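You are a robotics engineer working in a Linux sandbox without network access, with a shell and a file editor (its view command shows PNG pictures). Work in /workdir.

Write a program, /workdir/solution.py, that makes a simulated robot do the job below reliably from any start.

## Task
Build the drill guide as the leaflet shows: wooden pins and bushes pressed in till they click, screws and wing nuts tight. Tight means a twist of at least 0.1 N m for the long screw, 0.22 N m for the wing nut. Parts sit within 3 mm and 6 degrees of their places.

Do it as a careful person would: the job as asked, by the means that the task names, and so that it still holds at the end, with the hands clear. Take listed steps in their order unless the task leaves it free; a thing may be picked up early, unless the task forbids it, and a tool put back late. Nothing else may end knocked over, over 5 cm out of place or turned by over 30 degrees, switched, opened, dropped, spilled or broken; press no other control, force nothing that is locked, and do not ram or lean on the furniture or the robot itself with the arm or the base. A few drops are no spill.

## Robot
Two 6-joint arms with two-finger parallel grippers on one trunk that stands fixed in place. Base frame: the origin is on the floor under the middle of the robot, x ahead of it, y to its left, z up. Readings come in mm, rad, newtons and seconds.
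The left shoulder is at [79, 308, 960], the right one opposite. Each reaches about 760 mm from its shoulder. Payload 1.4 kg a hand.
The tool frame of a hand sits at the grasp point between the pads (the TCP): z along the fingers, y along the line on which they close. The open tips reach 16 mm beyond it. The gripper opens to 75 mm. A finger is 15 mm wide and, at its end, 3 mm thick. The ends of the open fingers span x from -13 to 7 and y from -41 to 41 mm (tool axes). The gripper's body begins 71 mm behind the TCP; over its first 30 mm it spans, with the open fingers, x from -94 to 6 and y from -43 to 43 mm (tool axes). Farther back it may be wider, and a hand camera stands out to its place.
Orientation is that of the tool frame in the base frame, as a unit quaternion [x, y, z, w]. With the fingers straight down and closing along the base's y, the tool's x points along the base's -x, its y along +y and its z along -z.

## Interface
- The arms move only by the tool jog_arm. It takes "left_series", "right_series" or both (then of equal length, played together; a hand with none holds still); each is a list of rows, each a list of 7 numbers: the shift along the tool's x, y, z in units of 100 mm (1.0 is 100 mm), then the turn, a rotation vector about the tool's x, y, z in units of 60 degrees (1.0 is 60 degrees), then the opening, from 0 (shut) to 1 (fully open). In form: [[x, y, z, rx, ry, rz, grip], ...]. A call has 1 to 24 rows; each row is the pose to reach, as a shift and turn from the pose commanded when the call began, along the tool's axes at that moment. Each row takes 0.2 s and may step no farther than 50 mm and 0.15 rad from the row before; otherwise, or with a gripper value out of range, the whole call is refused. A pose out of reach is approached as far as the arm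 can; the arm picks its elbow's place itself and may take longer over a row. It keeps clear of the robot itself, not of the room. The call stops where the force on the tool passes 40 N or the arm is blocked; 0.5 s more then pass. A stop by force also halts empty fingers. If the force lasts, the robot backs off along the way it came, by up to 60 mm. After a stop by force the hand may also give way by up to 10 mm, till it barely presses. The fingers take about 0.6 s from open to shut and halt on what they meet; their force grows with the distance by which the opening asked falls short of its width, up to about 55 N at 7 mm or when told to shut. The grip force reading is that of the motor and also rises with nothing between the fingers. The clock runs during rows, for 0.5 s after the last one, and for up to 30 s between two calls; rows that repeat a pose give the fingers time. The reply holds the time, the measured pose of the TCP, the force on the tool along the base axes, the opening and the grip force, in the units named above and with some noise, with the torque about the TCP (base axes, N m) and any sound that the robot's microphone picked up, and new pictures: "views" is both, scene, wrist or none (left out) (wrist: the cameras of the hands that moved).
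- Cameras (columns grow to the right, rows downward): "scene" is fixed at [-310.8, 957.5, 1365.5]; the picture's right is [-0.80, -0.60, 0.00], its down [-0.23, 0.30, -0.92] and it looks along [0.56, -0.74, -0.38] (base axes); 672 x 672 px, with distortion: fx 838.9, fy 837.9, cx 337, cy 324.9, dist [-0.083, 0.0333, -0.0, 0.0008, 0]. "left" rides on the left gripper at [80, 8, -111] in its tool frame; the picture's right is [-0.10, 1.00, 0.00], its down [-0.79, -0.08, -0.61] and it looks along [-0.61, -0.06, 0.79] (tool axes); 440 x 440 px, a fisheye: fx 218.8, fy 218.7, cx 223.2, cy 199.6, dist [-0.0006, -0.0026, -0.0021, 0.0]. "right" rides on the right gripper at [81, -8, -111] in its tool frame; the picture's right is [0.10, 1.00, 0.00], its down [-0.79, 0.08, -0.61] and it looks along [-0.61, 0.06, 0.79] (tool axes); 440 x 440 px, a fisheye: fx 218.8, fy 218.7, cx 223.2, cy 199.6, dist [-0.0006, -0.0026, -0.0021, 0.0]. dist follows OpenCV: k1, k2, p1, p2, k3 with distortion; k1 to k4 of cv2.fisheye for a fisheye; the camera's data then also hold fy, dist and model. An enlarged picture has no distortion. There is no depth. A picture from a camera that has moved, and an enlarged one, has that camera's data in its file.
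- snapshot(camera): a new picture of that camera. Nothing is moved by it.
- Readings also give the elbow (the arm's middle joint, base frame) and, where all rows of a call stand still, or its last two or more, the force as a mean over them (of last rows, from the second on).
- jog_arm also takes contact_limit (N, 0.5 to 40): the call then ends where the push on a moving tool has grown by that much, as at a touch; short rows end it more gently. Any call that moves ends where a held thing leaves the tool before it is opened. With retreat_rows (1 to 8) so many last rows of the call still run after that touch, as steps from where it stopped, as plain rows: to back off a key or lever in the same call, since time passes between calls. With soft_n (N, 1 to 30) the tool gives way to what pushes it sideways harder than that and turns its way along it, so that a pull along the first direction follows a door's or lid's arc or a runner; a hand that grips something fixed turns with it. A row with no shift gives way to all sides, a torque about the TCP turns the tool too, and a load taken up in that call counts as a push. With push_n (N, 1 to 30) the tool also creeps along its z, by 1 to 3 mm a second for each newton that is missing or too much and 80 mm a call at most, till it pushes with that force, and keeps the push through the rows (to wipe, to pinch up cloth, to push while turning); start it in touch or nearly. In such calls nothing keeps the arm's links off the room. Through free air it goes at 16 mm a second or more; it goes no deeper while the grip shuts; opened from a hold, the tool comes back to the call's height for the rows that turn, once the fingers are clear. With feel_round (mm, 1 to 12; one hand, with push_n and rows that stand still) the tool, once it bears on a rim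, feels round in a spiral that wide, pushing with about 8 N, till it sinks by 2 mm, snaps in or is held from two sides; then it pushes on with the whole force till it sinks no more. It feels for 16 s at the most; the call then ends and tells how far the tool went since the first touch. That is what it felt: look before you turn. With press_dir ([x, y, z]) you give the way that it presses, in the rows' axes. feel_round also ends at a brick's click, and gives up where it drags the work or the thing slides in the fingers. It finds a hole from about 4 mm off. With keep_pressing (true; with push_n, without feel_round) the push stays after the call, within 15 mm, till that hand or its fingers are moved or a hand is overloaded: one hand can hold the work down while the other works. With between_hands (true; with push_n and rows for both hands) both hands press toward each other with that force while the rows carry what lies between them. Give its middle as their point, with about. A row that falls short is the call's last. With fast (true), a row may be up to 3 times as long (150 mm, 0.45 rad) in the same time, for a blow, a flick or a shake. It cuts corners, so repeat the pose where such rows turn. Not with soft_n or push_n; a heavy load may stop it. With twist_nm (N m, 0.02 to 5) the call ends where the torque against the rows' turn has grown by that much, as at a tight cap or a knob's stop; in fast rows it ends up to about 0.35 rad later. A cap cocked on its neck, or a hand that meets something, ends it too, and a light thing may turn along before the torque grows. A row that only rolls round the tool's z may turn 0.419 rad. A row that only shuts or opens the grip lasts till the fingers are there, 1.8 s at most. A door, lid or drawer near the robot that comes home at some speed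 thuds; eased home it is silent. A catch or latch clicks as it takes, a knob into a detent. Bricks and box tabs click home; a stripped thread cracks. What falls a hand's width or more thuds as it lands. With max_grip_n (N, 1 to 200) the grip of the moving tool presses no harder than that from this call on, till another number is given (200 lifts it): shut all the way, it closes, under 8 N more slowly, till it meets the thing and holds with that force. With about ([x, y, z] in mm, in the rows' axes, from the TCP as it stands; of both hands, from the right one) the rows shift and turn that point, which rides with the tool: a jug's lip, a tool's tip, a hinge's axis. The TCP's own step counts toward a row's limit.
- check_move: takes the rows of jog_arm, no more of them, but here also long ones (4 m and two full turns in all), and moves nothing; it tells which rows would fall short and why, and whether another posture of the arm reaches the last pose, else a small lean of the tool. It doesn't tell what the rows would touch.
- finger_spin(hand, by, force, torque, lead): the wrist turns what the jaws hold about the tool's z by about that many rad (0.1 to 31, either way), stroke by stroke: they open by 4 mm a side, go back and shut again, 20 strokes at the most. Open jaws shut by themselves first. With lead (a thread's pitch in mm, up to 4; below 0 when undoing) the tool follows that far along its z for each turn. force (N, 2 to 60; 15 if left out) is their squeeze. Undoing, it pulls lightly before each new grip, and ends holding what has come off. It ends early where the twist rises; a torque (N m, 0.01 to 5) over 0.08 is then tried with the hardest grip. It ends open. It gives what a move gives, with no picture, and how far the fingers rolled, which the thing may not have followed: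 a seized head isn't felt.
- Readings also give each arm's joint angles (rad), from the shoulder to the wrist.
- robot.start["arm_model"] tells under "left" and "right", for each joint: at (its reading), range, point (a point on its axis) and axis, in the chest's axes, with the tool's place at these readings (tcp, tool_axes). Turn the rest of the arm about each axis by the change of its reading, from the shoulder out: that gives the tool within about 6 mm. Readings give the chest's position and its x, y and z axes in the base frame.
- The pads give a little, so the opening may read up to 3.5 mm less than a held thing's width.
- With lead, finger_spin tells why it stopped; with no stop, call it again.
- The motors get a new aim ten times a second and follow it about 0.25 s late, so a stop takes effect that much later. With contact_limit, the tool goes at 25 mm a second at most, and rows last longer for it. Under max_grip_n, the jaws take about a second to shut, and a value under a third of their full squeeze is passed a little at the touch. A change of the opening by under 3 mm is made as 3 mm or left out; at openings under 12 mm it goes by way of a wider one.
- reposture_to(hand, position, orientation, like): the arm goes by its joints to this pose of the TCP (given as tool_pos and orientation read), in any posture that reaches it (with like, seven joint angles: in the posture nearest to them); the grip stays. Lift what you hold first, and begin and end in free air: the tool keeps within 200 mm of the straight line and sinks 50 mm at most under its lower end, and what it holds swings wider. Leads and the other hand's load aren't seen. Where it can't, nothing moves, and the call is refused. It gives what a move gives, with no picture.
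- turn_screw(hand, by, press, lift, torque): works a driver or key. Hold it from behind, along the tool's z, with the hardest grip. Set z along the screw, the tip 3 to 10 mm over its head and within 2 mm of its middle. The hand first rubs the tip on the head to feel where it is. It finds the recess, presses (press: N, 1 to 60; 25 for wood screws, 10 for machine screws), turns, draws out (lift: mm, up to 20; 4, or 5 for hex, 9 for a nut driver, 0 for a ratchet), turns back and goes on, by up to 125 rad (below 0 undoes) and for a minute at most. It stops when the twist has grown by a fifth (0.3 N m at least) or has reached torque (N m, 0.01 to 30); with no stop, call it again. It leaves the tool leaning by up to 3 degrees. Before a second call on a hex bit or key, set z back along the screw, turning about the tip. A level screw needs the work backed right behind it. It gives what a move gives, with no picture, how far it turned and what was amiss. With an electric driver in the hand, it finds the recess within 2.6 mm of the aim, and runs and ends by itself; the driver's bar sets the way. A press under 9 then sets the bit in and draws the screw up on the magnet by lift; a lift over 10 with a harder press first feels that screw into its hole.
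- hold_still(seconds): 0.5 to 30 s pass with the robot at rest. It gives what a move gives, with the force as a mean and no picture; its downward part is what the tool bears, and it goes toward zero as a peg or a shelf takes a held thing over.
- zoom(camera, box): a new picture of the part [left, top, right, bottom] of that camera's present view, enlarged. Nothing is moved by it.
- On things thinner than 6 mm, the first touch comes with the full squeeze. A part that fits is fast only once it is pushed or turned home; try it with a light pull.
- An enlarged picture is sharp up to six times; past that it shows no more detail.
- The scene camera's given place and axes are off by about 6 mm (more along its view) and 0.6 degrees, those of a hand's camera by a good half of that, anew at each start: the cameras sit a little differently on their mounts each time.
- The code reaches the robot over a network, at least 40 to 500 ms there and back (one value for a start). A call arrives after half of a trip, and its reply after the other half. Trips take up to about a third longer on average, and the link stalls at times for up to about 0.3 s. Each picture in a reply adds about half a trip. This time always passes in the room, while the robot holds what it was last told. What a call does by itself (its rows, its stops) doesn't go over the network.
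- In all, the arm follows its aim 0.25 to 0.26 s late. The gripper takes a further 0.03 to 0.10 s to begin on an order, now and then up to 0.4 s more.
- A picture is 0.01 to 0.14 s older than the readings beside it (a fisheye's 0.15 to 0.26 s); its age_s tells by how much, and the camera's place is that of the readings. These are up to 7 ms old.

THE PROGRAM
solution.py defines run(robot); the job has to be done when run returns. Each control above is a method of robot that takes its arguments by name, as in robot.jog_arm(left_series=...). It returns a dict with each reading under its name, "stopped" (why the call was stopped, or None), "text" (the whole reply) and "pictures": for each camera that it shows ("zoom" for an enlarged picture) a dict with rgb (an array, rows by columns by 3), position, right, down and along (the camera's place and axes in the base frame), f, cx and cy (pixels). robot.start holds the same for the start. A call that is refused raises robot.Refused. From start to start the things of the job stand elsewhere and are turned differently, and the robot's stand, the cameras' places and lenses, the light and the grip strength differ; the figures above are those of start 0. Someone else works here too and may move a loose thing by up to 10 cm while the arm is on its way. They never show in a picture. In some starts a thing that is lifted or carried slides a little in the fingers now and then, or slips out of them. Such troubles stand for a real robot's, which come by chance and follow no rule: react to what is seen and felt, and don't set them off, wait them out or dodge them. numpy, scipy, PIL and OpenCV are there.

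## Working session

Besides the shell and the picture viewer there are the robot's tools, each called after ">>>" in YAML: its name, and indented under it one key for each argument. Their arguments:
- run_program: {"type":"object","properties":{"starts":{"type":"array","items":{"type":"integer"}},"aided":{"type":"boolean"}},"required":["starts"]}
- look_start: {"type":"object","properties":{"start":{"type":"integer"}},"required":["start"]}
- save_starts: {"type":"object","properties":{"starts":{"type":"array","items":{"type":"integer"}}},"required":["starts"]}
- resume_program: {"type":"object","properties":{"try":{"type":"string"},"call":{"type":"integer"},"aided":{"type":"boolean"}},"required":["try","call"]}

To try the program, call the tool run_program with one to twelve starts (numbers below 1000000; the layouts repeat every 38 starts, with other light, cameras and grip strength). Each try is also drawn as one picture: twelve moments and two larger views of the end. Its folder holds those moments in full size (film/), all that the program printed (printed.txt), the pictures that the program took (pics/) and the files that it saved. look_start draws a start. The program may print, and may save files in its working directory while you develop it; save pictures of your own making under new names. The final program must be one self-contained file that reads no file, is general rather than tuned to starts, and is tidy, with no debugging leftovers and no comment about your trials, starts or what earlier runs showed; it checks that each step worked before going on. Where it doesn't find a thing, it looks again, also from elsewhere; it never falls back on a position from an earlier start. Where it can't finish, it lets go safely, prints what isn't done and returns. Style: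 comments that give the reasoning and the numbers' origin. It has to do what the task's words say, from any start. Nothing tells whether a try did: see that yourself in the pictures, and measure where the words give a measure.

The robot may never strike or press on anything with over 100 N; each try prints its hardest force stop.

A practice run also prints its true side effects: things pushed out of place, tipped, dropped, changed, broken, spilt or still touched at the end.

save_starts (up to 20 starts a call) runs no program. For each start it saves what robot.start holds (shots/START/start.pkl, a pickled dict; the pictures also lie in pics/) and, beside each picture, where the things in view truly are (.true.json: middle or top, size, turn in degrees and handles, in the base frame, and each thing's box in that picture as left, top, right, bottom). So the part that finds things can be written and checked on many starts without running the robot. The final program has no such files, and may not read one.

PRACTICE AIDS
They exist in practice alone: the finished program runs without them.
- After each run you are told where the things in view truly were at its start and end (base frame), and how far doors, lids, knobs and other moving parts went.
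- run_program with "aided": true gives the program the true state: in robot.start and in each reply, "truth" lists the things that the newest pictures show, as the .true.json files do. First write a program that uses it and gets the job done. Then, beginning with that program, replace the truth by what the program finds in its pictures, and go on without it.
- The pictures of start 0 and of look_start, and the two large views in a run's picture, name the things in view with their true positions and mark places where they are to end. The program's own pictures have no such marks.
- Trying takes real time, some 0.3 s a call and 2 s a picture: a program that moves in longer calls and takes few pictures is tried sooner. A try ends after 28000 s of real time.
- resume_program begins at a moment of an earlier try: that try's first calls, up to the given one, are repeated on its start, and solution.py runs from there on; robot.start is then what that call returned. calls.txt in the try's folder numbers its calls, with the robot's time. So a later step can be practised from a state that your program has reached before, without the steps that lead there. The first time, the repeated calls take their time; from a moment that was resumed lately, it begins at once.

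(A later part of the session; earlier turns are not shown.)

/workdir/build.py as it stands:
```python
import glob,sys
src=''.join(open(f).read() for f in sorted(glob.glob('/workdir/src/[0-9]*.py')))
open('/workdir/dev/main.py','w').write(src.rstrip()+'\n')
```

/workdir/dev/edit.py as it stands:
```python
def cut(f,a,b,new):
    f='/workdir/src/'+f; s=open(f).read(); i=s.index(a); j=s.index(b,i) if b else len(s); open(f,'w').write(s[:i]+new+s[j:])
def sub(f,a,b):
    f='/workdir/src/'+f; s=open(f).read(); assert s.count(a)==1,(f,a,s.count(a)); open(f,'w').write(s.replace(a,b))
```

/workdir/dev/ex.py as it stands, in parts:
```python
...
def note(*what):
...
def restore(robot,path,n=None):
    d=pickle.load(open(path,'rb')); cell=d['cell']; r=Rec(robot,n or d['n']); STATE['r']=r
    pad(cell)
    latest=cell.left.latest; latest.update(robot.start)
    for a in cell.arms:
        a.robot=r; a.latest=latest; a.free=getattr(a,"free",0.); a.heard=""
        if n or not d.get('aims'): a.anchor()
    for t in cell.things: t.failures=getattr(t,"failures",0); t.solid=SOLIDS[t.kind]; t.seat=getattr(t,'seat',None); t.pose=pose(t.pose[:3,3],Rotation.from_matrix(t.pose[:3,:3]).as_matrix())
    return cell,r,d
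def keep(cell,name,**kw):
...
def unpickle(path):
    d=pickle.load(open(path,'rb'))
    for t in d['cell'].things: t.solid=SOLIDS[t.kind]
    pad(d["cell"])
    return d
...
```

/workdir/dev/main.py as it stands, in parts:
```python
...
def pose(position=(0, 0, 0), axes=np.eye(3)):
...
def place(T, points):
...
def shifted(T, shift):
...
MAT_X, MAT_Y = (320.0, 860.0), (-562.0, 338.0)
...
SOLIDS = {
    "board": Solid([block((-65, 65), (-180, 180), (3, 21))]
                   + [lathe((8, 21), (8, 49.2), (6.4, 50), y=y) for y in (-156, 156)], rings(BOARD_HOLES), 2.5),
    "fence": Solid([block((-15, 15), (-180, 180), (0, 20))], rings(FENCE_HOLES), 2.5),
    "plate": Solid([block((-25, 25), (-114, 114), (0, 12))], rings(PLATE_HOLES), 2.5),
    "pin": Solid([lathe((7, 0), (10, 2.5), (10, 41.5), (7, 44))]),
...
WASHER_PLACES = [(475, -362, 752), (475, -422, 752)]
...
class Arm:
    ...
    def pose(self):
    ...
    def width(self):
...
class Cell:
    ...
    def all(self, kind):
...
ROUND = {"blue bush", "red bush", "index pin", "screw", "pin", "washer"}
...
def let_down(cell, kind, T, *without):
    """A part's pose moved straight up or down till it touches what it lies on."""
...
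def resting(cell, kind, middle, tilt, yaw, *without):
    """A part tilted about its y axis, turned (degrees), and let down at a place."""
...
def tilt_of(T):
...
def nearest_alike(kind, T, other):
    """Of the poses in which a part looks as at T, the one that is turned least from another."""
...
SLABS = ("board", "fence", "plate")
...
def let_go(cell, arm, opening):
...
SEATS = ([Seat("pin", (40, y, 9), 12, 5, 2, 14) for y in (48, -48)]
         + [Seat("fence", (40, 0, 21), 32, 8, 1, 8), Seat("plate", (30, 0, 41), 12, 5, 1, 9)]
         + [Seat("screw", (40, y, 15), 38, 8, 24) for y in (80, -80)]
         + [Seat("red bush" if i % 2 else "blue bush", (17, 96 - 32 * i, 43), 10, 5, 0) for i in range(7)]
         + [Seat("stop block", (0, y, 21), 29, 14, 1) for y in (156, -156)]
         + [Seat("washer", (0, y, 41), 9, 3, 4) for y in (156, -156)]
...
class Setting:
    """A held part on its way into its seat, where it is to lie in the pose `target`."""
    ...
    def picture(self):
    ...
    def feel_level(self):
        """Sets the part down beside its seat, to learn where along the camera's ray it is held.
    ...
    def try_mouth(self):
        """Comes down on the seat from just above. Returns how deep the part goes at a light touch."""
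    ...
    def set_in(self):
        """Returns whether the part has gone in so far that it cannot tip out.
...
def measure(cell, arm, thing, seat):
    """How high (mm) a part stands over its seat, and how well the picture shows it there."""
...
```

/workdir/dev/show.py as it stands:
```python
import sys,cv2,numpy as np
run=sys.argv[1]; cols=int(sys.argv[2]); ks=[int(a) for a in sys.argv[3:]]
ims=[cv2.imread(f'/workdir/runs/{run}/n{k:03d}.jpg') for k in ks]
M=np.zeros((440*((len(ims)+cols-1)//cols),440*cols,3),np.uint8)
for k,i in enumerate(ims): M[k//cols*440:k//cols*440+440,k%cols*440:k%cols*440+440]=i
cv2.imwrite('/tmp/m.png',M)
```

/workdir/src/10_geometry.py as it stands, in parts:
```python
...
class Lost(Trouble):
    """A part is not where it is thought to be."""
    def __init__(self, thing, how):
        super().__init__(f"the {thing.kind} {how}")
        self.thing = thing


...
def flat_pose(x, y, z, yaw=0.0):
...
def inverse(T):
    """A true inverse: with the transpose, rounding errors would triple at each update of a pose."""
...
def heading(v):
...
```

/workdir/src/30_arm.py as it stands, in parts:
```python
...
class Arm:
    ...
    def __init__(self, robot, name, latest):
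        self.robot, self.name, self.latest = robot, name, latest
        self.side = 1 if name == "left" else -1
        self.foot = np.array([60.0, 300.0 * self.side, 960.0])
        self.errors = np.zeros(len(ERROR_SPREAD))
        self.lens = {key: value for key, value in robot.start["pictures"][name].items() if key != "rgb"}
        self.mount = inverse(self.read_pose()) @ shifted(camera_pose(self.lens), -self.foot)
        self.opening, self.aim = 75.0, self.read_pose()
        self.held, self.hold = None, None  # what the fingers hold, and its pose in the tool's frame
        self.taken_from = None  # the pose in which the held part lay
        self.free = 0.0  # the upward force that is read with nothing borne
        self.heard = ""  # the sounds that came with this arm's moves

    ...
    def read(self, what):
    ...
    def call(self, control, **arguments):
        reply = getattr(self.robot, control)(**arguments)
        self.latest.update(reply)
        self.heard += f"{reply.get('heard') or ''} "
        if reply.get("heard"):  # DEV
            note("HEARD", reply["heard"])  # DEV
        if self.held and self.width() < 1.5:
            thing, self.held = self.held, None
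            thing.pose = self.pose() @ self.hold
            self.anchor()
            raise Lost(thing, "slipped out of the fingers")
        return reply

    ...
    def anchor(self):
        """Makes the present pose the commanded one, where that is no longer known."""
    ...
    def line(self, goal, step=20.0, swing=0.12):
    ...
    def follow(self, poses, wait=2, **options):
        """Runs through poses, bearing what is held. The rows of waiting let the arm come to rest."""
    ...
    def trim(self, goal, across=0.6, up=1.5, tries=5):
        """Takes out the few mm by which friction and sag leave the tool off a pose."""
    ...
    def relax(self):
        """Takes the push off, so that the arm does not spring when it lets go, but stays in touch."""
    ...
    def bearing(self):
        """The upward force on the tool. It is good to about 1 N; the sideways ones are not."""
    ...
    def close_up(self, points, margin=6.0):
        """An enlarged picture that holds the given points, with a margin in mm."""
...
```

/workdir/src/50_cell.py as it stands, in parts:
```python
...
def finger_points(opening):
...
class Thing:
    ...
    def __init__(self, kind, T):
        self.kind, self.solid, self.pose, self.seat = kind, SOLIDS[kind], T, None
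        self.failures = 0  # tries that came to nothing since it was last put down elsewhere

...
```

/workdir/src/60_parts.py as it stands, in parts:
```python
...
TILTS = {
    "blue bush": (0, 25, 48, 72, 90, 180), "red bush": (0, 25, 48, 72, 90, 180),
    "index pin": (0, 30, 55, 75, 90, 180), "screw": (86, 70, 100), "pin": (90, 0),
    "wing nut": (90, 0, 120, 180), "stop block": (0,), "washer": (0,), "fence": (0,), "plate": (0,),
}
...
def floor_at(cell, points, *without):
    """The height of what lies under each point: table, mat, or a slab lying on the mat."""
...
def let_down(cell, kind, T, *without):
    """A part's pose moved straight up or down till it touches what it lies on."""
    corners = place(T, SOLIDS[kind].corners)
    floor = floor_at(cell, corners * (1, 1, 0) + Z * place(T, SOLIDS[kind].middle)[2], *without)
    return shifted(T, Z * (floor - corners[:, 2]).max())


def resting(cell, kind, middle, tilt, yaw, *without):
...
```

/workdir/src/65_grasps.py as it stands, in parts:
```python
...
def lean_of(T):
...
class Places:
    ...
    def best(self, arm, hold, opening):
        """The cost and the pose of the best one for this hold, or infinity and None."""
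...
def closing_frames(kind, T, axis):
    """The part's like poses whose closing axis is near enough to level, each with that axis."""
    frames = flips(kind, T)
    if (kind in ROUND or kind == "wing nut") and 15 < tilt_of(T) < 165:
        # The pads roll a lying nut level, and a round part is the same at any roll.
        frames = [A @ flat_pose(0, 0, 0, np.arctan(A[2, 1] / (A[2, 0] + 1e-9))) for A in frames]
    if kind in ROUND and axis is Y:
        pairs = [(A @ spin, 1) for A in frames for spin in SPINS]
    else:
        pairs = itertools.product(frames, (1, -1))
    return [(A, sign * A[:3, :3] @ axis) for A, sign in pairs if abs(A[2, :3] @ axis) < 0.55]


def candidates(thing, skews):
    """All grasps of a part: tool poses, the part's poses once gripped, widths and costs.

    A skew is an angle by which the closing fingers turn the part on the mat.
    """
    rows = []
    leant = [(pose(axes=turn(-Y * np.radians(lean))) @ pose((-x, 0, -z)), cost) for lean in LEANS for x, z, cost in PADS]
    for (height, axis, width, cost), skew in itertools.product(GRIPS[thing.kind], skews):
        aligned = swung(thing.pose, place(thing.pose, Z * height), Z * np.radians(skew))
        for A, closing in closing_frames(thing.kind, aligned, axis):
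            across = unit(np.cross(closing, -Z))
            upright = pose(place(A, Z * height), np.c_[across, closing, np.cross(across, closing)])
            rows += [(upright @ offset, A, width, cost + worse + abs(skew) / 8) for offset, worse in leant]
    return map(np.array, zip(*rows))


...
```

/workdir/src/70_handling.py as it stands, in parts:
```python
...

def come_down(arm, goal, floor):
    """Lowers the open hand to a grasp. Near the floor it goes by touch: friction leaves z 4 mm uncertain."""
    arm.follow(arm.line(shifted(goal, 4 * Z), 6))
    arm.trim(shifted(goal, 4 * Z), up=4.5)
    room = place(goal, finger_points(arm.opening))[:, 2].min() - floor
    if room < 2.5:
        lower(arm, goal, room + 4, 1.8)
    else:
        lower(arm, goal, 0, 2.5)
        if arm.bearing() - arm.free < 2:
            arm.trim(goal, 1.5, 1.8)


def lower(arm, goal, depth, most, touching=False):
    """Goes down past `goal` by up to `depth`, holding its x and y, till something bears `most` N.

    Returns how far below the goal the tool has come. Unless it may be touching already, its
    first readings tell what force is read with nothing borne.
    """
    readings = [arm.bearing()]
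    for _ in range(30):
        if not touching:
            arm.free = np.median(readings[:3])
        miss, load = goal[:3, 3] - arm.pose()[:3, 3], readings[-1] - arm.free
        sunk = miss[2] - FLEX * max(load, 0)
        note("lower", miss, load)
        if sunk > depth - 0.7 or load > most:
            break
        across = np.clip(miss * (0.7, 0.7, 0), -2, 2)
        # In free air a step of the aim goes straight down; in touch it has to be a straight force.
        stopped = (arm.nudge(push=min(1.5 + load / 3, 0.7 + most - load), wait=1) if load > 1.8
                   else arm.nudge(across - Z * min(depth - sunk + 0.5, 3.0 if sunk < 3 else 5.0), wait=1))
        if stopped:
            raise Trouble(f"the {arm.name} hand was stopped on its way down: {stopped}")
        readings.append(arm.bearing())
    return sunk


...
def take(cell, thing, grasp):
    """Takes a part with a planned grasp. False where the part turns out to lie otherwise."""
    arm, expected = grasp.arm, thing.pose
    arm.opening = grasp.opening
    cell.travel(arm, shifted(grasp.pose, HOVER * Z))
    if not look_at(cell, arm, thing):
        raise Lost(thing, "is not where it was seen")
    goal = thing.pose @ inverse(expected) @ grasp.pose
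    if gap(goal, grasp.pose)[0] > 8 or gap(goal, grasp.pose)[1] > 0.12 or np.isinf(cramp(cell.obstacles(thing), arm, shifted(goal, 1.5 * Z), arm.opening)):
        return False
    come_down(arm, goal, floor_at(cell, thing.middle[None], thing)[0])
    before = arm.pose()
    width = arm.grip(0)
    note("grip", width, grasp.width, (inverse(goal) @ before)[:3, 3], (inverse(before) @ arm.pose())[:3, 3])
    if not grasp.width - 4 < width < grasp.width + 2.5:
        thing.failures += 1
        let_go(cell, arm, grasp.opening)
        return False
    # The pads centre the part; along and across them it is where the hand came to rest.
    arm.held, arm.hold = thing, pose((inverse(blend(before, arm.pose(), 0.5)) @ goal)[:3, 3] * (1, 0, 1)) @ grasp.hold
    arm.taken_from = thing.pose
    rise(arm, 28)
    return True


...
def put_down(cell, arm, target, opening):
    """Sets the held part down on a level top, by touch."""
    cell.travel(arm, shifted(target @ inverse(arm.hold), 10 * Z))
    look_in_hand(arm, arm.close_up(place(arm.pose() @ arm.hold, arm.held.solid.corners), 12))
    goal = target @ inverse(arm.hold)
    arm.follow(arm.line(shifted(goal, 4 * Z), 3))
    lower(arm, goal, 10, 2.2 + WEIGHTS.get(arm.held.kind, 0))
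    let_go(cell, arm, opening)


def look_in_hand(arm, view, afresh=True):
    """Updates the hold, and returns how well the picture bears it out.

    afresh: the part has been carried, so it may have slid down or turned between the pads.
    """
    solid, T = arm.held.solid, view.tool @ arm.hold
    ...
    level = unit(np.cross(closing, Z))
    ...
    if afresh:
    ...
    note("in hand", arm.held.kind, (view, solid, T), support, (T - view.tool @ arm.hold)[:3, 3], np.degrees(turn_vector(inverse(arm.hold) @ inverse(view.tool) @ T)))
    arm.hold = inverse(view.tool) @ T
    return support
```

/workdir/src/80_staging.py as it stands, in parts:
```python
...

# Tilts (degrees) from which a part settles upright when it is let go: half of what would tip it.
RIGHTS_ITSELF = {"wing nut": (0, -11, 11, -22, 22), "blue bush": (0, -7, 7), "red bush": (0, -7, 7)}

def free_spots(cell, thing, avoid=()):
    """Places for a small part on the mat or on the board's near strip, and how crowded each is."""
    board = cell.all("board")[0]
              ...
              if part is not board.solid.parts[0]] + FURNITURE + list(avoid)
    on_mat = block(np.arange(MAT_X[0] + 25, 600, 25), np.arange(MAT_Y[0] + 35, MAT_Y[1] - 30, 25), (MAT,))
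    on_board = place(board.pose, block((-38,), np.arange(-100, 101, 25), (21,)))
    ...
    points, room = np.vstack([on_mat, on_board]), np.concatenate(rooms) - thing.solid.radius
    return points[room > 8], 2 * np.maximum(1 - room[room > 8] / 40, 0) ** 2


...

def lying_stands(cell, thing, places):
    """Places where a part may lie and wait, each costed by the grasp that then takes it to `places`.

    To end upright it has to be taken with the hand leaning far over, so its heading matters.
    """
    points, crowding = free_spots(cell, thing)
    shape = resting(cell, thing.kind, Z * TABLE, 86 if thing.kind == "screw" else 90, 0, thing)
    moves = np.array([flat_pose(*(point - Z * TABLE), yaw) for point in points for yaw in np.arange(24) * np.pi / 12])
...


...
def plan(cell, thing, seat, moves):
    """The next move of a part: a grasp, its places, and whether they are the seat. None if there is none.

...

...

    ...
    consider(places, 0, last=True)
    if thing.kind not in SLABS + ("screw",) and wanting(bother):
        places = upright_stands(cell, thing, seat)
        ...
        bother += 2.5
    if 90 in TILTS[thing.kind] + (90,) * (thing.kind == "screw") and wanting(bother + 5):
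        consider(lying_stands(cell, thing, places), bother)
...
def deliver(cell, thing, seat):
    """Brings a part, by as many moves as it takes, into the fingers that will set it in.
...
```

>>> resume_program:
  try: "060_start1"
  call: 1438

```text
start 1: the program crashed; ended at 2758 s after 190 calls; force stops 0; side effects: none; picture: runs/061_start1/film.png
truly, at the start (base frame, mm): guide fence middle [355.0, -112.0, 752.0], turned -90.0 degrees; bush plate middle [285.0, -112.0, 748.0], turned -90.0 degrees; stop block middle [263.0, -304.0, 752.0], turned 74.0 degrees; wide washer middle [375.0, -362.0, 753.0], turned -90.0 degrees; stop block middle [256.0, -367.0, 752.0], turned 109.0 degrees; wide washer middle [375.0, -422.0, 753.0], turned -90.0 degrees; index pin middle [286.0, 70.0, 762.0], turned 119.0 degrees; blue drill bush middle [235.0, 220.0, 752.0], turned -147.0 degrees; red drill bush middle [265.0, 158.0, 752.0], turned 107.0 degrees; blue drill bush middle [332.0, 207.0, 753.0], turned -84.0 degrees; red drill bush middle [465.0, 236.0, 752.0], turned 31.0 degrees; blue drill bush middle [237.0, 305.0, 752.0], turned 131.0 degrees; red drill bush middle [379.0, 158.0, 752.0], turned 106.0 degrees; blue drill bush middle [230.0, 162.0, 752.0], turned 78.0 degrees; locating pin middle [425.0, 288.0, 764.0], turned -90.0 degrees; long screw middle [260.0, 34.0, 746.0], turned -19.0 degrees
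truly, at the end (base frame, mm): guide fence middle [508.0, -112.0, 773.0], turned -90.0 degrees; bush plate middle [499.0, -112.0, 789.0], turned -90.0 degrees; stop block middle [469.0, 43.0, 773.0], turned 89.0 degrees; wide washer middle [374.0, -361.0, 753.0], turned -70.0 degrees; stop block middle [468.0, -267.0, 773.0], turned -90.0 degrees; wide washer middle [375.0, -422.0, 753.0], turned -90.0 degrees; index pin middle [293.0, 92.0, 750.0], turned 150.0 degrees; blue drill bush middle [486.0, -144.0, 795.0], turned -85.0 degrees; red drill bush middle [486.0, -176.0, 795.0], turned 14.0 degrees; blue drill bush middle [486.0, -208.0, 795.0], turned -175.0 degrees; red drill bush middle [486.0, -112.0, 795.0], turned -30.0 degrees; blue drill bush middle [485.0, -16.0, 795.0], turned 35.0 degrees; red drill bush middle [485.0, -48.0, 795.0], turned 13.0 degrees; blue drill bush middle [486.0, -80.0, 795.0], turned -102.0 degrees; long screw middle [509.0, -32.0, 778.0], turned 81.0 degrees; wing nut middle [476.0, -490.0, 750.0], turned 9.0 degrees
[1438] plan stop block [ 362.7 -305.1  752.6] 0 [(2.9, 'r', 15, False)]
[1441] look stop block 0.55 [ 0.9  1.9 -0.4] 0.00 #0
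[1447] grip 48.20 49 [0.6 0.  0.7] [-0.1  0.4  0.5]
[1457] plan stop block [372.5 -23.3 752.7] 1 [(5.8, 'r', 15, False)]
[1459] look stop block 0.86 [-0.3 -0.3 -1. ] 0.00 #2
[1465] grip 48.20 49 [1.2 0.7 0.8] [-0.4 -0.4 -0.1]
[1475] plan stop block [423.5 -74.2 752.5] 1 [(0.0, 'l', 15, True)]
[1479] look stop block 0.80 [-6.  -3.9 -0.5] 0.00 #4
[1487] grip 35.30 36 [-0.4 -0.9  0.1] [-0.4  0.4  0. ]
[1498] felt -0.18 3.70
[1506] hop [ 0.2 -0.1 -1. ] 0.21
[1516] hop [ 0.5 -0.  -0.9] -0.19
[1526] hop [ 1.7 -0.2 -1.1] 0.41
[1534] hop [ 0.6 -0.4 -0.7] -0.15
[1550] hop [  0.6  -0.3 -29.2] 28.56
[1553] pushed [  0.3   0.1 -29.8] 27.85 #17
[1553] set True
[1557] high 0.31 [ 0.1 -0.2 -0.3] #19
[1557] measure (np.float64(-0.3422685423722669), np.float64(0.3091827607665037))
[1557] plan stop block [ 355.8 -367.8  752.3] 0 [(2.9, 'r', 9, False)]
[1561] look stop block 0.60 [ 0.1  0.3 -0.6] 0.00 #20
[1568] grip 48.20 49 [ 0.2 -0.   1. ] [-0.2  0.2  0. ]
[1579] plan stop block [ 374.9 -430.2  750.9] 1 [(1.0, 'r', 3, True)]
[1582] look stop block 0.52 [-1.1 -2.3  0.9] 0.00 #22
[1590] grip 35.30 36 [-0.3 -0.6  0.5] [ 0.1  0.4 -0. ]
[1598] felt -3.29 2.50
[1606] hop [ 1.6 -0.6 -4.5] 3.91
[1612] pushed [  0.8   0.3 -30.4] 30.04 #27
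[1612] set True
[1615] high 0.72 [ 1.7  0.3 -0.7] #29
[1615] measure (np.float64(-0.6552563377721299), np.float64(0.7242611942316401))
[1615] plan washer [ 475. -362.  753.] 0 [(5.9, 'r', 21, True)]
[1618] look washer 0.44 [ 8.4 -0.7 -7.5] 0.00 #30
[1618] plan washer [ 483.4 -362.7  745.5] 0 [(6.5, 'r', 21, True)]
[1620] look washer 0.40 [ 0.6 -5.1 -1.7] 0.00 #31
[1626] grip 0.00 24 [-0.4 -0.1 -0. ] [-4.9  0.1  1.3]
[1628] plan washer [ 484.  -367.7  743.9] 0 []
Traceback (most recent call last):
  File "solution.py", line 10, in run
    arm,target=deliver(cell,t,seat); keep(cell,f'f{i}a',arm=arm,target=target)
               ~~~~~~~^^^^^^^^^^^^^
  File "/workdir/dev/main.py", line 2128, in deliver
    raise Trouble(f"no hand gets at the {thing.kind} at {thing.middle.round()}")
main.Trouble: no hand gets at the washer at [ 484. -368.  744.]
```

```bash
cd /workdir && python dev/show.py 061_start1 4 0 7 8 9 19 29 30 31; grep -E "in hand|work" runs/061_start1/log.txt | cut -c1-110 | sed -n 2,14p
```

```text
  NOTE [1468] in hand stop block 0.86 [0.1 0.  0.2] [ 1.5  0.  -0.1] #3
  NOTE [1491] in hand stop block 0.89 [0.1 0.1 0.7] [0.7 0.8 0.5] #5
  NOTE [1491] work stop block 0.71 [2.4 3.5 0. ] -0.10 #6
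  NOTE [1500] in hand stop block 0.89 [-0.1 -0.1  0. ] [ 0.  0. -0.] #7
  NOTE [1500] work stop block 0.72 [ 0.8 -0.2  0. ] -0.23 #8
  NOTE [1508] in hand stop block 0.91 [-0.  0.  0.] [-0.   0.   0.1] #9
  NOTE [1508] work stop block 0.67 [-0.6  0.1  0. ] -0.26 #10
  NOTE [1518] in hand stop block 0.90 [0. 0. 0.] [0. 0. 0.] #11
  NOTE [1518] work stop block 0.71 [-0.1 -0.7  0. ] -0.35 #12
  NOTE [1528] in hand stop block 0.90 [ 0. -0.  0.] [-0.1 -0.  -0.1] #13
  NOTE [1528] work stop block 0.71 [-0.4 -0.1  0. ] -0.44 #14
  NOTE [1536] in hand stop block 0.91 [ 0. -0.  0.] [-0.  0. -0.] #15
  NOTE [1536] work stop block 0.64 [ 0.1 -0.7  0. ] -0.43 #16
```

View /tmp/m.png

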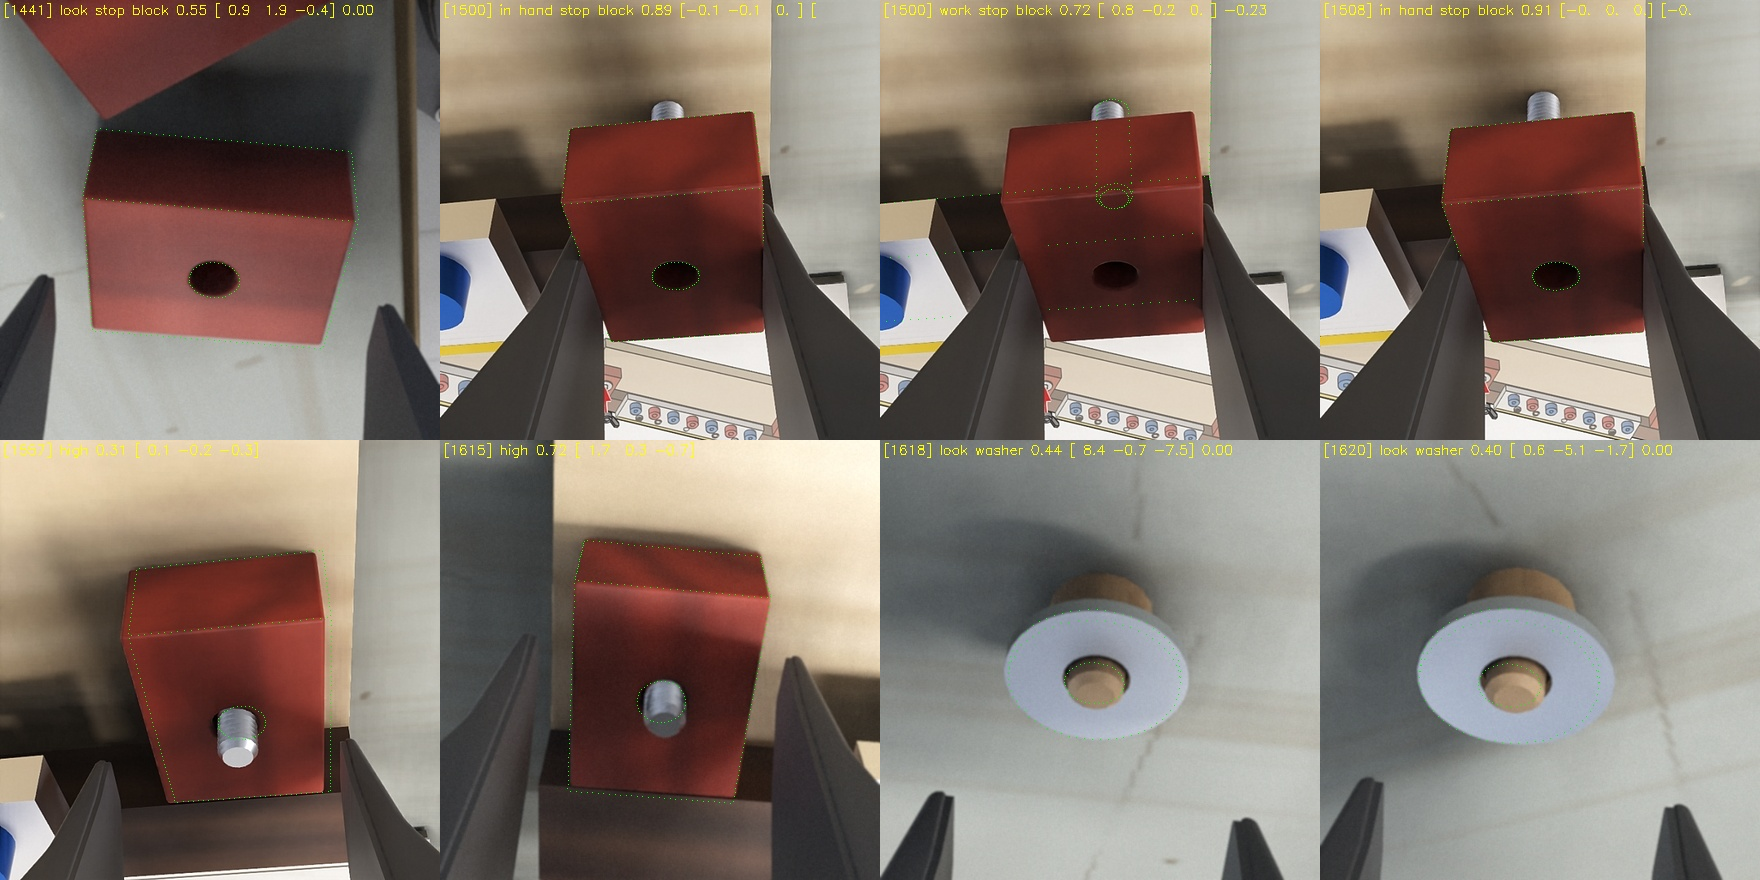

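```bash
cd /workdir && sed -i 's/(-156, 156)/(-155, 155)/; s/(156, -156)/(155, -155)/' src/*.py && cat > /tmp/e.py <<'EOF'
import sys; sys.path.insert(0,'/workdir/dev')
from edit import *
sub('60_parts.py','''    corners = place(T, SOLIDS[kind].corners)
    floor = floor_at(''','''    corners = place(T, SOLIDS[kind].corners)
    for x, y, z in WASHER_PLACES:
        if kind == "washer" and np.hypot(T[0, 3] - x, T[1, 3] - y) < 14:
            return shifted(T, Z * (z - T[2, 3]))
    floor = floor_at(''')
sub('80_staging.py','''def lying_stands(cell, thing, places):
    """Places where a part may lie and wait, each costed by the grasp that then takes it to `places`.

    To end upright it has to be taken with the hand leaning far over, so its heading matters.
    """''','''def lying_stands(cell, thing, places):
    """Places where a part may lie and wait, each costed by the grasp that then takes it to `places`.

    Its heading matters: a block has to end square to the fence, and a part that is to end
    upright has to be taken with the hand leaning far over.
    """''')
sub('80_staging.py','86 if thing.kind == "screw" else 90, 0, thing)','{"screw": 86, "stop block": 0}.get(thing.kind, 90), 0, thing)')
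sub('80_staging.py','SLABS + ("screw",) and','SLABS + ("screw", "stop block") and')
sub('80_staging.py','if 90 in TILTS[thing.kind] + (90,) * (thing.kind == "screw") and','if thing.kind not in SLABS + ("washer",) and')
EOF
python /tmp/e.py && python build.py && cat > solution.py <<'EOF'
import sys; sys.path.insert(0,'/workdir/dev')
from ex import *
def run(robot):
    cell,r,d=restore(robot,'/workdir/runs/061_start1/f14c.pk')
    STATE['quiet']=('lower','slide','push','stroke','state','pressed','in hand','work')
    board=cell.all('board')[0]
    for i in (15,16,17):
        seat=SEATS[i]
        t=[t for t in cell.all(seat.kind) if not t.seat][0]
        arm,target=deliver(cell,t,seat); keep(cell,f'f{i}a',arm=arm,target=target)
        if i==17: return
        ok=Setting(cell,arm,seat,target).set_in(); note('set',ok)
        if not ok: return
        let_go(cell,arm,arm.width()+12); t.seat=seat; t.pose=nearest_alike(t.kind,board.pose@seat.local,t.pose); keep(cell,f'f{i}b')
        note('measure',measure(cell,arm,t,seat))
        keep(cell,f'f{i}c')
EOF
```

```text
(no output)
```

>>> resume_program:
  try: "061_start1"
  call: 1615

```text
start 1: the program crashed; ended at 2910 s after 102 calls; force stops 0; side effects: jig nut2 on the floor; picture: runs/062_start1/film.png
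truly, at the start (base frame, mm): guide fence middle [355.0, -112.0, 752.0], turned -90.0 degrees; bush plate middle [285.0, -112.0, 748.0], turned -90.0 degrees; stop block middle [263.0, -304.0, 752.0], turned 74.0 degrees; wide washer middle [375.0, -362.0, 753.0], turned -90.0 degrees; stop block middle [256.0, -367.0, 752.0], turned 109.0 degrees; wide washer middle [375.0, -422.0, 753.0], turned -90.0 degrees; index pin middle [286.0, 70.0, 762.0], turned 119.0 degrees; blue drill bush middle [235.0, 220.0, 752.0], turned -147.0 degrees; red drill bush middle [265.0, 158.0, 752.0], turned 107.0 degrees; blue drill bush middle [332.0, 207.0, 753.0], turned -84.0 degrees; red drill bush middle [465.0, 236.0, 752.0], turned 31.0 degrees; blue drill bush middle [237.0, 305.0, 752.0], turned 131.0 degrees; red drill bush middle [379.0, 158.0, 752.0], turned 106.0 degrees; blue drill bush middle [230.0, 162.0, 752.0], turned 78.0 degrees; locating pin middle [425.0, 288.0, 764.0], turned -90.0 degrees; long screw middle [260.0, 34.0, 746.0], turned -19.0 degrees
truly, at the end (base frame, mm): guide fence middle [508.0, -112.0, 773.0], turned -90.0 degrees; bush plate middle [499.0, -112.0, 789.0], turned -90.0 degrees; stop block middle [469.0, 43.0, 773.0], turned 89.0 degrees; wide washer middle [470.0, 43.0, 784.0], turned -90.0 degrees; stop block middle [468.0, -267.0, 773.0], turned -90.0 degrees; wide washer middle [468.0, -266.0, 784.0], turned 8.0 degrees; index pin middle [293.0, 92.0, 750.0], turned 150.0 degrees; blue drill bush middle [486.0, -144.0, 795.0], turned -85.0 degrees; red drill bush middle [486.0, -176.0, 795.0], turned 14.0 degrees; blue drill bush middle [486.0, -208.0, 795.0], turned -175.0 degrees; red drill bush middle [486.0, -112.0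, 795.0], turned -30.0 degrees; blue drill bush middle [485.0, -16.0, 795.0], turned 35.0 degrees; red drill bush middle [485.0, -48.0, 795.0], turned 13.0 degrees; blue drill bush middle [486.0, -80.0, 795.0], turned -102.0 degrees; long screw middle [509.0, -32.0, 778.0], turned 83.0 degrees; wing nut middle [476.0, -490.0, 750.0], turned 9.0 degrees
[1615] plan washer [ 475. -362.  753.] 0 [(6.5, 'r', 21, True)]
[1618] look washer 0.77 [-0.3 -0.5  0. ] 0.00 #0
[1624] grip 22.80 24 [-0.6 -0.   0.2] [0.1 0.5 0.3]
[1635] felt -0.70 3.60
[1646] hop [ 0.2  0.2 -6.1] 5.46
[1649] pushed [-0.5 -0.1 -7.8] 6.67 #5
[1649] set True
[1653] high 0.77 [ 0.2 -0.3  1.3] #7
[1653] measure (np.float64(1.298780865921458), np.float64(0.7723350621922049))
[1653] plan washer [ 475. -422.  753.] 0 [(5.7, 'r', 9, True)]
[1656] look washer 0.83 [-1.1 -0.7  0.2] 0.00 #8
[1660] grip 21.10 24 [-1.  -0.3  0.6] [ 1.1  0.3 -0.1]
[1670] felt -0.07 2.30
[1678] hop [-0.6 -0.3 -1.1] 0.49
[1687] hop [-0.2  0.2 -6.5] 6.33
[1688] pushed [-0.2  0.2 -6.5] 6.33 #15
[1688] set True
[1691] high 0.82 [-0.2  0.3  0.4] #17
[1691] measure (np.float64(0.40993615315380794), np.float64(0.8213960198680327))
[1691] plan wing nut [ 582.9 -380.8  749.7] 93 [(17.1, 'r', 54, True), (7.7, 'r', 51, False)]
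[1694] look wing nut 0.63 [-2.4 -0.8 -0.4] 89.33 #18
[1701] grip 35.30 38 [-0.9 -1.   5.5] [-1.1  0.3  0.1]
[1714] HEARD thud
[1715] plan wing nut [ 337.7 -176.8  750.8] 20 [(16.6, 'r', -21, True), (10.0, 'r', -21, False)]
[1717] look wing nut 0.31 [-9.7 -1.1 -1.9] 84.80 #20
Traceback (most recent call last):
  File "solution.py", line 10, in run
    arm,target=deliver(cell,t,seat); keep(cell,f'f{i}a',arm=arm,target=target)
               ~~~~~~~^^^^^^^^^^^^^
  File "/workdir/dev/main.py", line 2134, in deliver
    if take(cell, thing, grasp):
       ~~~~^^^^^^^^^^^^^^^^^^^^
  File "/workdir/dev/main.py", line 1696, in take
    raise Lost(thing, "is not where it was seen")
main.Lost: the wing nut is not where it was seen
```

```bash
cd /workdir && python dev/show.py 062_start1 3 18 19 20; awk '/^1695/,0' runs/062_start1/log.txt | cut -c1-200 | sed 's/jog_arm//; s/T=\[[^]]*\]//' | head -50
```

```text
1695  r n=6 [15.2, -3.3, 9.6, -3.5, 3.8, -0.8, 48.0] {} -> t=2867.1 p=[469.0, -380.7, 774.2] F=[-1.3, 0.2, 1.9]  w=48.2/0.1 {"right joints allow a turn about the tool's z
1696  r n=3 [0.3, -0.9, -0.4, 0.2, 0.1, 0.0, 48.0] {} -> t=2868.3 p=[468.7, -381.8, 774.0] F=[-1.4, 1.0, 1.2]  w=48.2/0.0 {"right joints allow a turn about the tool's z of":
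  NOTE [1696] lower [-0.4  0.1 -6.1] 0.00
1697  r n=2 [2.4, -0.1, 1.7, -0.0, 0.0, 0.0, 48.0] {} -> t=2869.3 p=[467.5, -381.7, 771.3] F=[-0.8, -0.2, 3.1]  w=48.2/0.1 {"right joints allow a turn about the tool's z of"
  NOTE [1697] lower [ 0.8 -0.1 -3.5] 0.95
1698  r n=2 [1.9, -0.1, 2.4, -0.0, -0.1, -0.0, 48.0] {} -> t=2870.4 p=[466.9, -382.7, 767.5] F=[-2.2, -0.1, 0.4]  w=48.2/0.0 {"right joints allow a turn about the tool's z 
  NOTE [1698] lower [1.4 0.9 0.3] -0.80
1699  r n=2 [1.8, 0.6, 2.6, -0.2, -0.1, -0.0, 48.0] {} -> t=2871.4 p=[467.7, -382.7, 765.5] F=[-1.0, 1.0, 2.2]  w=48.2/0.0 {"right joints allow a turn about the tool's z of":
  NOTE [1699] lower [0.6 0.9 2.3] 1.00
1700  r n=2 [2.1, 0.5, 2.2, -0.2, -0.0, -0.0, 48.0] {} -> t=2872.4 p=[472.6, -383.3, 765.0] F=[-4.3, 1.3, 5.3]  w=48.2/0.1 {"right joints allow a turn about the tool's z o
  NOTE [1700] lower [-4.4  1.5  3.1] 4.10
1701  r n=3 [0.0, 0.0, 0.0, 0.0, 0.0, 0.0, 0.0] {} -> t=2873.8 p=[473.4, -383.1, 765.8] F=[-2.4, -1.7, 1.6]  w=35.3/53.0 {"right joints allow a turn about the tool's z of": 
  NOTE [1701] grip 35.30 38 [-0.9 -1.   5.5] [-1.1  0.3  0.1]
1702  r n=9 [-28.2, 0.7, -17.7, 0.2, -1.0, -0.1, 0.0] {} -> t=2874.8 p=[486.1, -387.4, 787.9] F=[-1.2, 1.3, -0.5]  w=2.3/54.8 {'stopped': 'stopped in row 2 (right hand): t
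1703 reposture_to r n=0  {'hand': 'right', 'position': [486.1, -387.4, 787.9], 'orientation': [0.072, 0.884, -0.01, 0.463], 'like': [-0.243, 0.529, 0.0, 2.396, -0.742, 1.457, -0.021]} -> t=2875.7 p=[4
1704  r n=24 [105.2, 181.2, -235.3, -2.1, 71.6, -5.7, 0.0] {} -> t=2881.3 p=[260.2, -177.4, 845.3] F=[2.5, 0.3, -1.0]  w=2.3/55.0 {"right joints allow a turn about the too
1705  r n=9 [-5.3, -0.5, 73.4, 1.8, 3.4, 0.0, 0.0] {} -> t=2883.7 p=[246.7, -172.7, 774.5] F=[0.9, 0.2, 1.3]  w=2.3/55.2 {"right joints allow a turn about the tool's z of":
1706 zoom r
  NOTE [1706] in hand wing nut 0.06 [-0.3  0.2 -0.7] [ 0.  -0.  -0.4] #19
1707  r n=5 [-2.0, -0.3, 5.0, 0.2, -0.0, -0.3, 0.0] {} -> t=2885.7 p=[245.5, -172.8, 768.6] F=[1.6, 0.0, 0.4]  w=2.3/54.9 {"right joints allow a turn about the tool's z of":
  NOTE [1707] lower [ 0.4  0.6 -4.8] 0.00
1708  r n=2 [-1.3, 0.3, 2.7, -0.1, -0.1, -0.0, 0.0] {} -> t=2886.8 p=[246.6, -171.5, 765.8] F=[0.1, -0.6, 0.9]  w=2.3/55.0 {"right joints allow a turn about the tool's z of"
  NOTE [1708] lower [-0.7 -0.6 -2. ] 0.25
1709  r n=2 [-0.6, -0.5, 3.0, 0.1, 0.1, 0.0, 0.0] {} -> t=2887.8 p=[245.4, -172.0, 763.1] F=[0.3, 0.1, 1.0]  w=2.3/54.9 {"right joints allow a turn about the tool's z of":
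  NOTE [1709] lower [ 0.5 -0.2  0.7] 0.10
1710  r n=2 [-1.3, -0.2, 2.7, 0.0, -0.1, -0.0, 0.0] {} -> t=2888.8 p=[245.5, -172.0, 761.1] F=[0.0, 0.3, 1.1]  w=2.3/54.9 {"right joints allow a turn about the tool's z of":
  NOTE [1710] lower [ 0.4 -0.1  2.7] 0.20
1711  r n=2 [-1.2, -0.1, 2.7, 0.0, -0.1, -0.0, 0.0] {} -> t=2889.9 p=[245.6, -172.2, 758.6] F=[-0.7, 0.3, 1.4]  w=2.3/55.2 {"right joints allow a turn about the tool's z o
  NOTE [1711] lower [0.2 0.1 5.2] 0.50
1712  r n=2 [-1.8, -0.1, 4.7, -0.0, -0.0, -0.0, 0.0] {} -> t=2890.9 p=[245.7, -172.3, 758.2] F=[-1.0, -1.7, 6.1]  w=2.3/54.9 {"right joints allow a turn about the tool's z
  NOTE [1712] lower [0.1 0.1 5.6] 5.20
1713  r n=5 [10.9, 0.4, -6.0, -0.3, 2.5, 0.4, 0.0] {} -> t=2892.5 p=[239.3, -172.6, 760.3] F=[0.1, 0.3, -0.4]  w=2.3/55.1 {"right joints allow a turn about the tool's z of"
1714  r n=3 [0.0, 0.0, 0.0, 0.0, 0.0, 0.0, 50.0] {} -> t=2894.2 p=[238.8, -172.1, 760.7] F=[-0.1, 0.4, 1.1]  w=50.2/0.0 {"right joints allow a turn about the tool's z of": 
  NOTE [1714] HEARD thud
1715  r n=7 [6.5, 0.3, -18.6, 0.0, -0.1, 0.1, 50.0] {} -> t=2896.2 p=[237.4, -172.9, 777.5] F=[0.3, -0.3, -1.3]  w=50.2/0.0 {"right joints allow a turn about the tool's z o
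  NOTE [1715] plan wing nut [ 337.7 -176.8  750.8] 20 [(16.6, 'r', -21, True), (10.0, 'r', -21, False)]
1716  r n=4 [5.6, 0.4, -4.2, -0.0, -1.3, 0.0, 48.0] {} -> t=2909.7 p=[234.6, -172.6, 785.5] F=[1.1, 0.1, -1.0]  w=46.9/0.0 {"right joints allow a turn about the tool's z of"
1717 zoom r
  NOTE [1717] look wing nut 0.31 [-9.7 -1.1 -1.9] 84.80 #20
```

View /tmp/m.png

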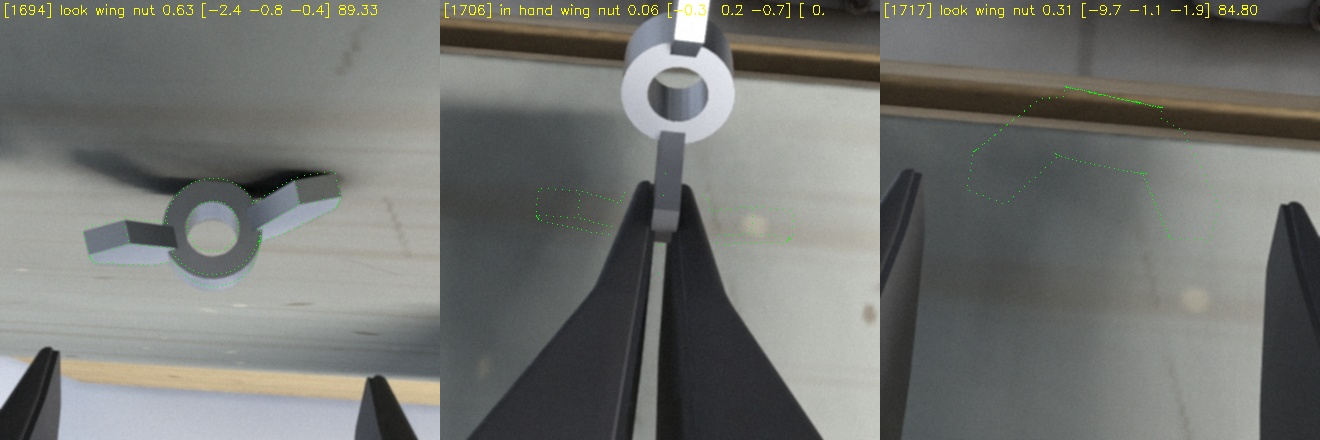

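```bash
cd /workdir && cat > /tmp/e.py <<'EOF'
import sys; sys.path.insert(0,'/workdir/dev')
from edit import *
cut('30_arm.py','        if self.held and self.width() < 1.5:','        return reply','''        if self.held and self.opening == 0 and abs(self.width() - self.span) > 2.5:
            self.span = self.width()
            self.anchor()
            raise Lost(self.held, "has slipped in the fingers" if self.span > 1.5 else "has slipped out of the fingers")
''')
sub('30_arm.py','''        self.taken_from = None  # the pose in which the held part lay
''','''        self.span, self.taken_from = 0.0, None  # the opening with which it was taken, and how it lay
''')
sub('10_geometry.py','''        self.thing = thing
''','''        thing.lost = True
''')
sub('50_cell.py','''        self.failures = 0 ''','''        self.lost = False  # then the pose is only a guess
        self.failures = 0 ''')
sub('70_handling.py','    arm.taken_from = thing.pose\n','    arm.span, arm.taken_from = width, thing.pose\n')
cut('65_grasps.py','    if (kind in ROUND or kind == "wing nut") and 15','        frames = [A @ flat','''    if kind in ROUND and 15 < tilt_of(T) < 165:  # it is the same at any roll
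''')
sub('65_grasps.py','''            upright = pose(place(A, Z * height), np.c_''','''            # Between a lying nut's wings there is no room, so its hub is taken above them.
            above = 5 * Z * (thing.kind == "wing nut" and axis is Z)
            upright = pose(place(A, Z * height) + above, np.c_''')
sub('80_staging.py','(0, -11, 11, -22, 22)','(0, -14, 14, -28, 28)')
sub('80_staging.py','half of what would tip it','at most 60 % of what would tip it')
sub('80_staging.py','np.arange(MAT_X[0] + 25, 600, 25), np.arange(MAT_Y[0] + 35,','np.arange(MAT_X[0] + 45, 600, 25), np.arange(MAT_Y[0] + 60,')
sub('80_staging.py','''    return points[room > 8], 2 * np.maximum(1 - room[room > 8] / 40, 0) ** 2''','''    brink = np.maximum(1 - (points[:, 0] - MAT_X[0]) / 100, 0)  # what rolls off the table is gone for good
    return points[room > 8], (2 * np.maximum(1 - room / 40, 0) ** 2 + 4 * brink ** 2)[room > 8]''')
sub('80_staging.py','and how crowded each is','and how crowded or risky each is')
cut('70_handling.py','def come_down(','def lower(','''def come_down(arm, goal, floor):
    """Lowers the open hand to a grasp. For a very low one it feels for the floor."""
    arm.follow(arm.line(shifted(goal, 4 * Z), 6))
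    arm.trim(shifted(goal, 4 * Z), up=4.5)
    room = place(goal, finger_points(arm.opening))[:, 2].min() - floor
    lower(arm, goal, room + 4 if place(goal, 12 * Z)[2] - floor < 6.5 else 0, 1.8)
    if arm.bearing() - arm.free < 1.8:
        arm.trim(goal, 1.5, 1.8)
    elif np.hypot(*(goal - arm.pose())[:2, 3]) > 2:  # leaning fingers skid forward as they touch
        level = arm.pose()[2, 3] - goal[2, 3] + 0.7
        arm.relax()
        arm.trim(shifted(goal, level * Z), 1.5, 1.5, 3)


''')
sub('70_handling.py','''    look_in_hand(arm, arm.close_up(place(arm.pose() @ arm.hold, arm.held.solid.corners), 12))
''','''    look_in_hand(arm, arm.close_up(place(arm.pose() @ arm.hold, arm.held.solid.corners), 12))
''')
sub('70_handling.py','''    arm.hold = inverse(view.tool) @ T
    return support
''','''    if support < 0.25:
        raise Lost(arm.held, "does not sit in the fingers as it was taken")
    arm.hold = inverse(view.tool) @ T
''')
sub('70_handling.py','"""Updates the hold, and returns how well the picture bears it out.','"""Updates the hold from a picture.')
EOF
python /tmp/e.py && python build.py && python - <<'EOF'
import re
s=open('/workdir/dev/ex.py').read()
s=s.replace('t.failures=getattr(t,"failures",0);','t.failures=getattr(t,"failures",0); t.lost=getattr(t,"lost",False);')
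s=s.replace('a.heard=""','a.heard=""; a.span=a.width()')
s=s.replace("    for t in d['cell'].things: t.solid=SOLIDS[t.kind]","    for t in d['cell'].things: t.solid=SOLIDS[t.kind]; t.failures=0; t.lost=False")
open('/workdir/dev/ex.py','w').write(s)
EOF
cat > dev/t21.py <<'EOF'
import sys; sys.path.insert(0,'/workdir/dev')
from ex import *
d=unpickle('/workdir/runs/062_start1/f16c.pk'); cell=d['cell']
for t in cell.all('wing nut'):
  P0=t.pose
  for roll in (0,8,17):
    t.pose=let_down(cell,t.kind,resting(cell,t.kind,t.middle,90,np.degrees(heading(P0[:3,2])),t)@flat_pose(0,0,0,np.radians(roll)),t)
    for k in range(4):
        t0=time.time(); step=plan(cell,t,SEATS[17],k)
        if not step: break
        g,places,last=step; T=places.best(g.arm,g.hold,g.width+6)[1]
        print('   roll',roll,'w',g.width,'pad',(g.hold@np.r_[0,0,15 if g.width>20 else 5,1])[:3],'put lean',round(lean_of(T@inverse(g.hold))),'%.0fs'%(time.time()-t0))
        if last: break
        t.pose=T if tilt_of(T)>40 else resting(cell,t.kind,place(T,t.solid.middle),0,np.degrees(heading(T[:3,1]))-90,t)
    t.pose=P0
EOF
OMP_NUM_THREADS=1 python dev/t21.py
```

```text
[] plan wing nut [ 582.9 -380.8  749.5] 90 [(16.6, 'r', 54, True), (7.5, 'r', 54, False)]
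   roll 0 w 38 pad [ 3.  -0.  13.5] put lean -22 16s
[] plan wing nut [440.  -52.  751.5] 0 [(0.0, 'l', 15, True)]
   roll 0 w 38 pad [-0. -0. 10.] put lean 15 0s
[] plan wing nut [ 582.9 -380.8  749.5] 90 [(17.4, 'r', 54, True), (8.3, 'r', 54, False)]
   roll 8 w 38 pad [ 4.3 -0.  15. ] put lean -22 14s
[] plan wing nut [440.   23.  751.5] 0 [(0.0, 'l', 15, True)]
   roll 8 w 38 pad [ 0. -0. 10.] put lean 15 0s
[] plan wing nut [ 582.9 -380.8  749.5] 90 [(13.5, 'r', 9, False)]
   roll 17 w 10 pad [ 3.8 -0.  18.4] put lean 26 16s
[] plan wing nut [ 440.  -502.   749.5] 90 [(18.3, 'r', 48, True), (10.2, 'r', -21, False)]
   roll 17 w 38 pad [ 0.   0.  12.5] put lean 55 20s
[] plan wing nut [440.   23.  751.5] 0 [(0.0, 'l', 15, True)]
   roll 17 w 38 pad [ 0.  0. 10.] put lean 15 0s
[] plan wing nut [ 575.8 -489.4  749.5] 90 [(12.4, 'r', 15, False), (10.0, 'r', 15, False)]
   roll 0 w 38 pad [ 0.  -0.  12.5] put lean 15 21s
[] plan wing nut [ 540.  -452.   749.5] 90 [(20.8, 'r', 39, True), (10.2, 'r', -21, False)]
   roll 0 w 38 pad [ 0.   0.  12.5] put lean 55 20s
[] plan wing nut [440.   23.  751.5] 0 [(0.0, 'l', 15, True)]
   roll 0 w 38 pad [-0. -0. 10.] put lean 15 0s
[] plan wing nut [ 575.8 -489.4  749.5] 90 [(12.8, 'r', 15, False), (11.1, 'r', 15, False)]
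   roll 8 w 38 pad [ 4.3  0.  15. ] put lean 15 14s
[] plan wing nut [ 540.  -452.   749.5] 90 [(20.8, 'r', 39, True), (10.2, 'r', -21, False)]
   roll 8 w 38 pad [ 0.   0.  12.5] put lean 55 19s
[] plan wing nut [ 440.  -102.   751.5] 0 [(0.0, 'l', 15, True)]
   roll 8 w 38 pad [ 0.  0. 10.] put lean 15 0s
[] plan wing nut [ 575.8 -489.4  749.5] 90 [(13.8, 'r', 15, False)]
   roll 17 w 10 pad [ 1.3  0.  17.3] put lean -2 8s
[] plan wing nut [ 440.  -302.   749.5] 90 [(17.6, 'r', 48, True), (10.2, 'r', -21, False)]
   roll 17 w 38 pad [ 0.   0.  12.5] put lean 55 16s
[] plan wing nut [440.   23.  751.5] 0 [(0.0, 'l', 15, True)]
   roll 17 w 38 pad [-0. -0. 10.] put lean 15 0s
```

```bash
cd /workdir && cat > solution.py <<'EOF'
import sys; sys.path.insert(0,'/workdir/dev')
from ex import *
def run(robot):
    cell,r,d=restore(robot,'/workdir/runs/062_start1/f16c.pk')
    STATE['quiet']=('lower','slide','push','stroke','state','pressed','work')
    board=cell.all('board')[0]
    i=17; seat=SEATS[i]
    t=[t for t in cell.all(seat.kind) if not t.seat][0]
    arm,target=deliver(cell,t,seat); keep(cell,f'f{i}a',arm=arm,target=target)
    s=Setting(cell,arm,seat,target); s.feel_level(); keep(cell,f'f{i}b',s=s)
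    for k in range(3):
        s.try_mouth(); keep(cell,f'f{i}c{k}',s=s); note('pic',(s.picture(),))
EOF
```

```text
(no output)
```

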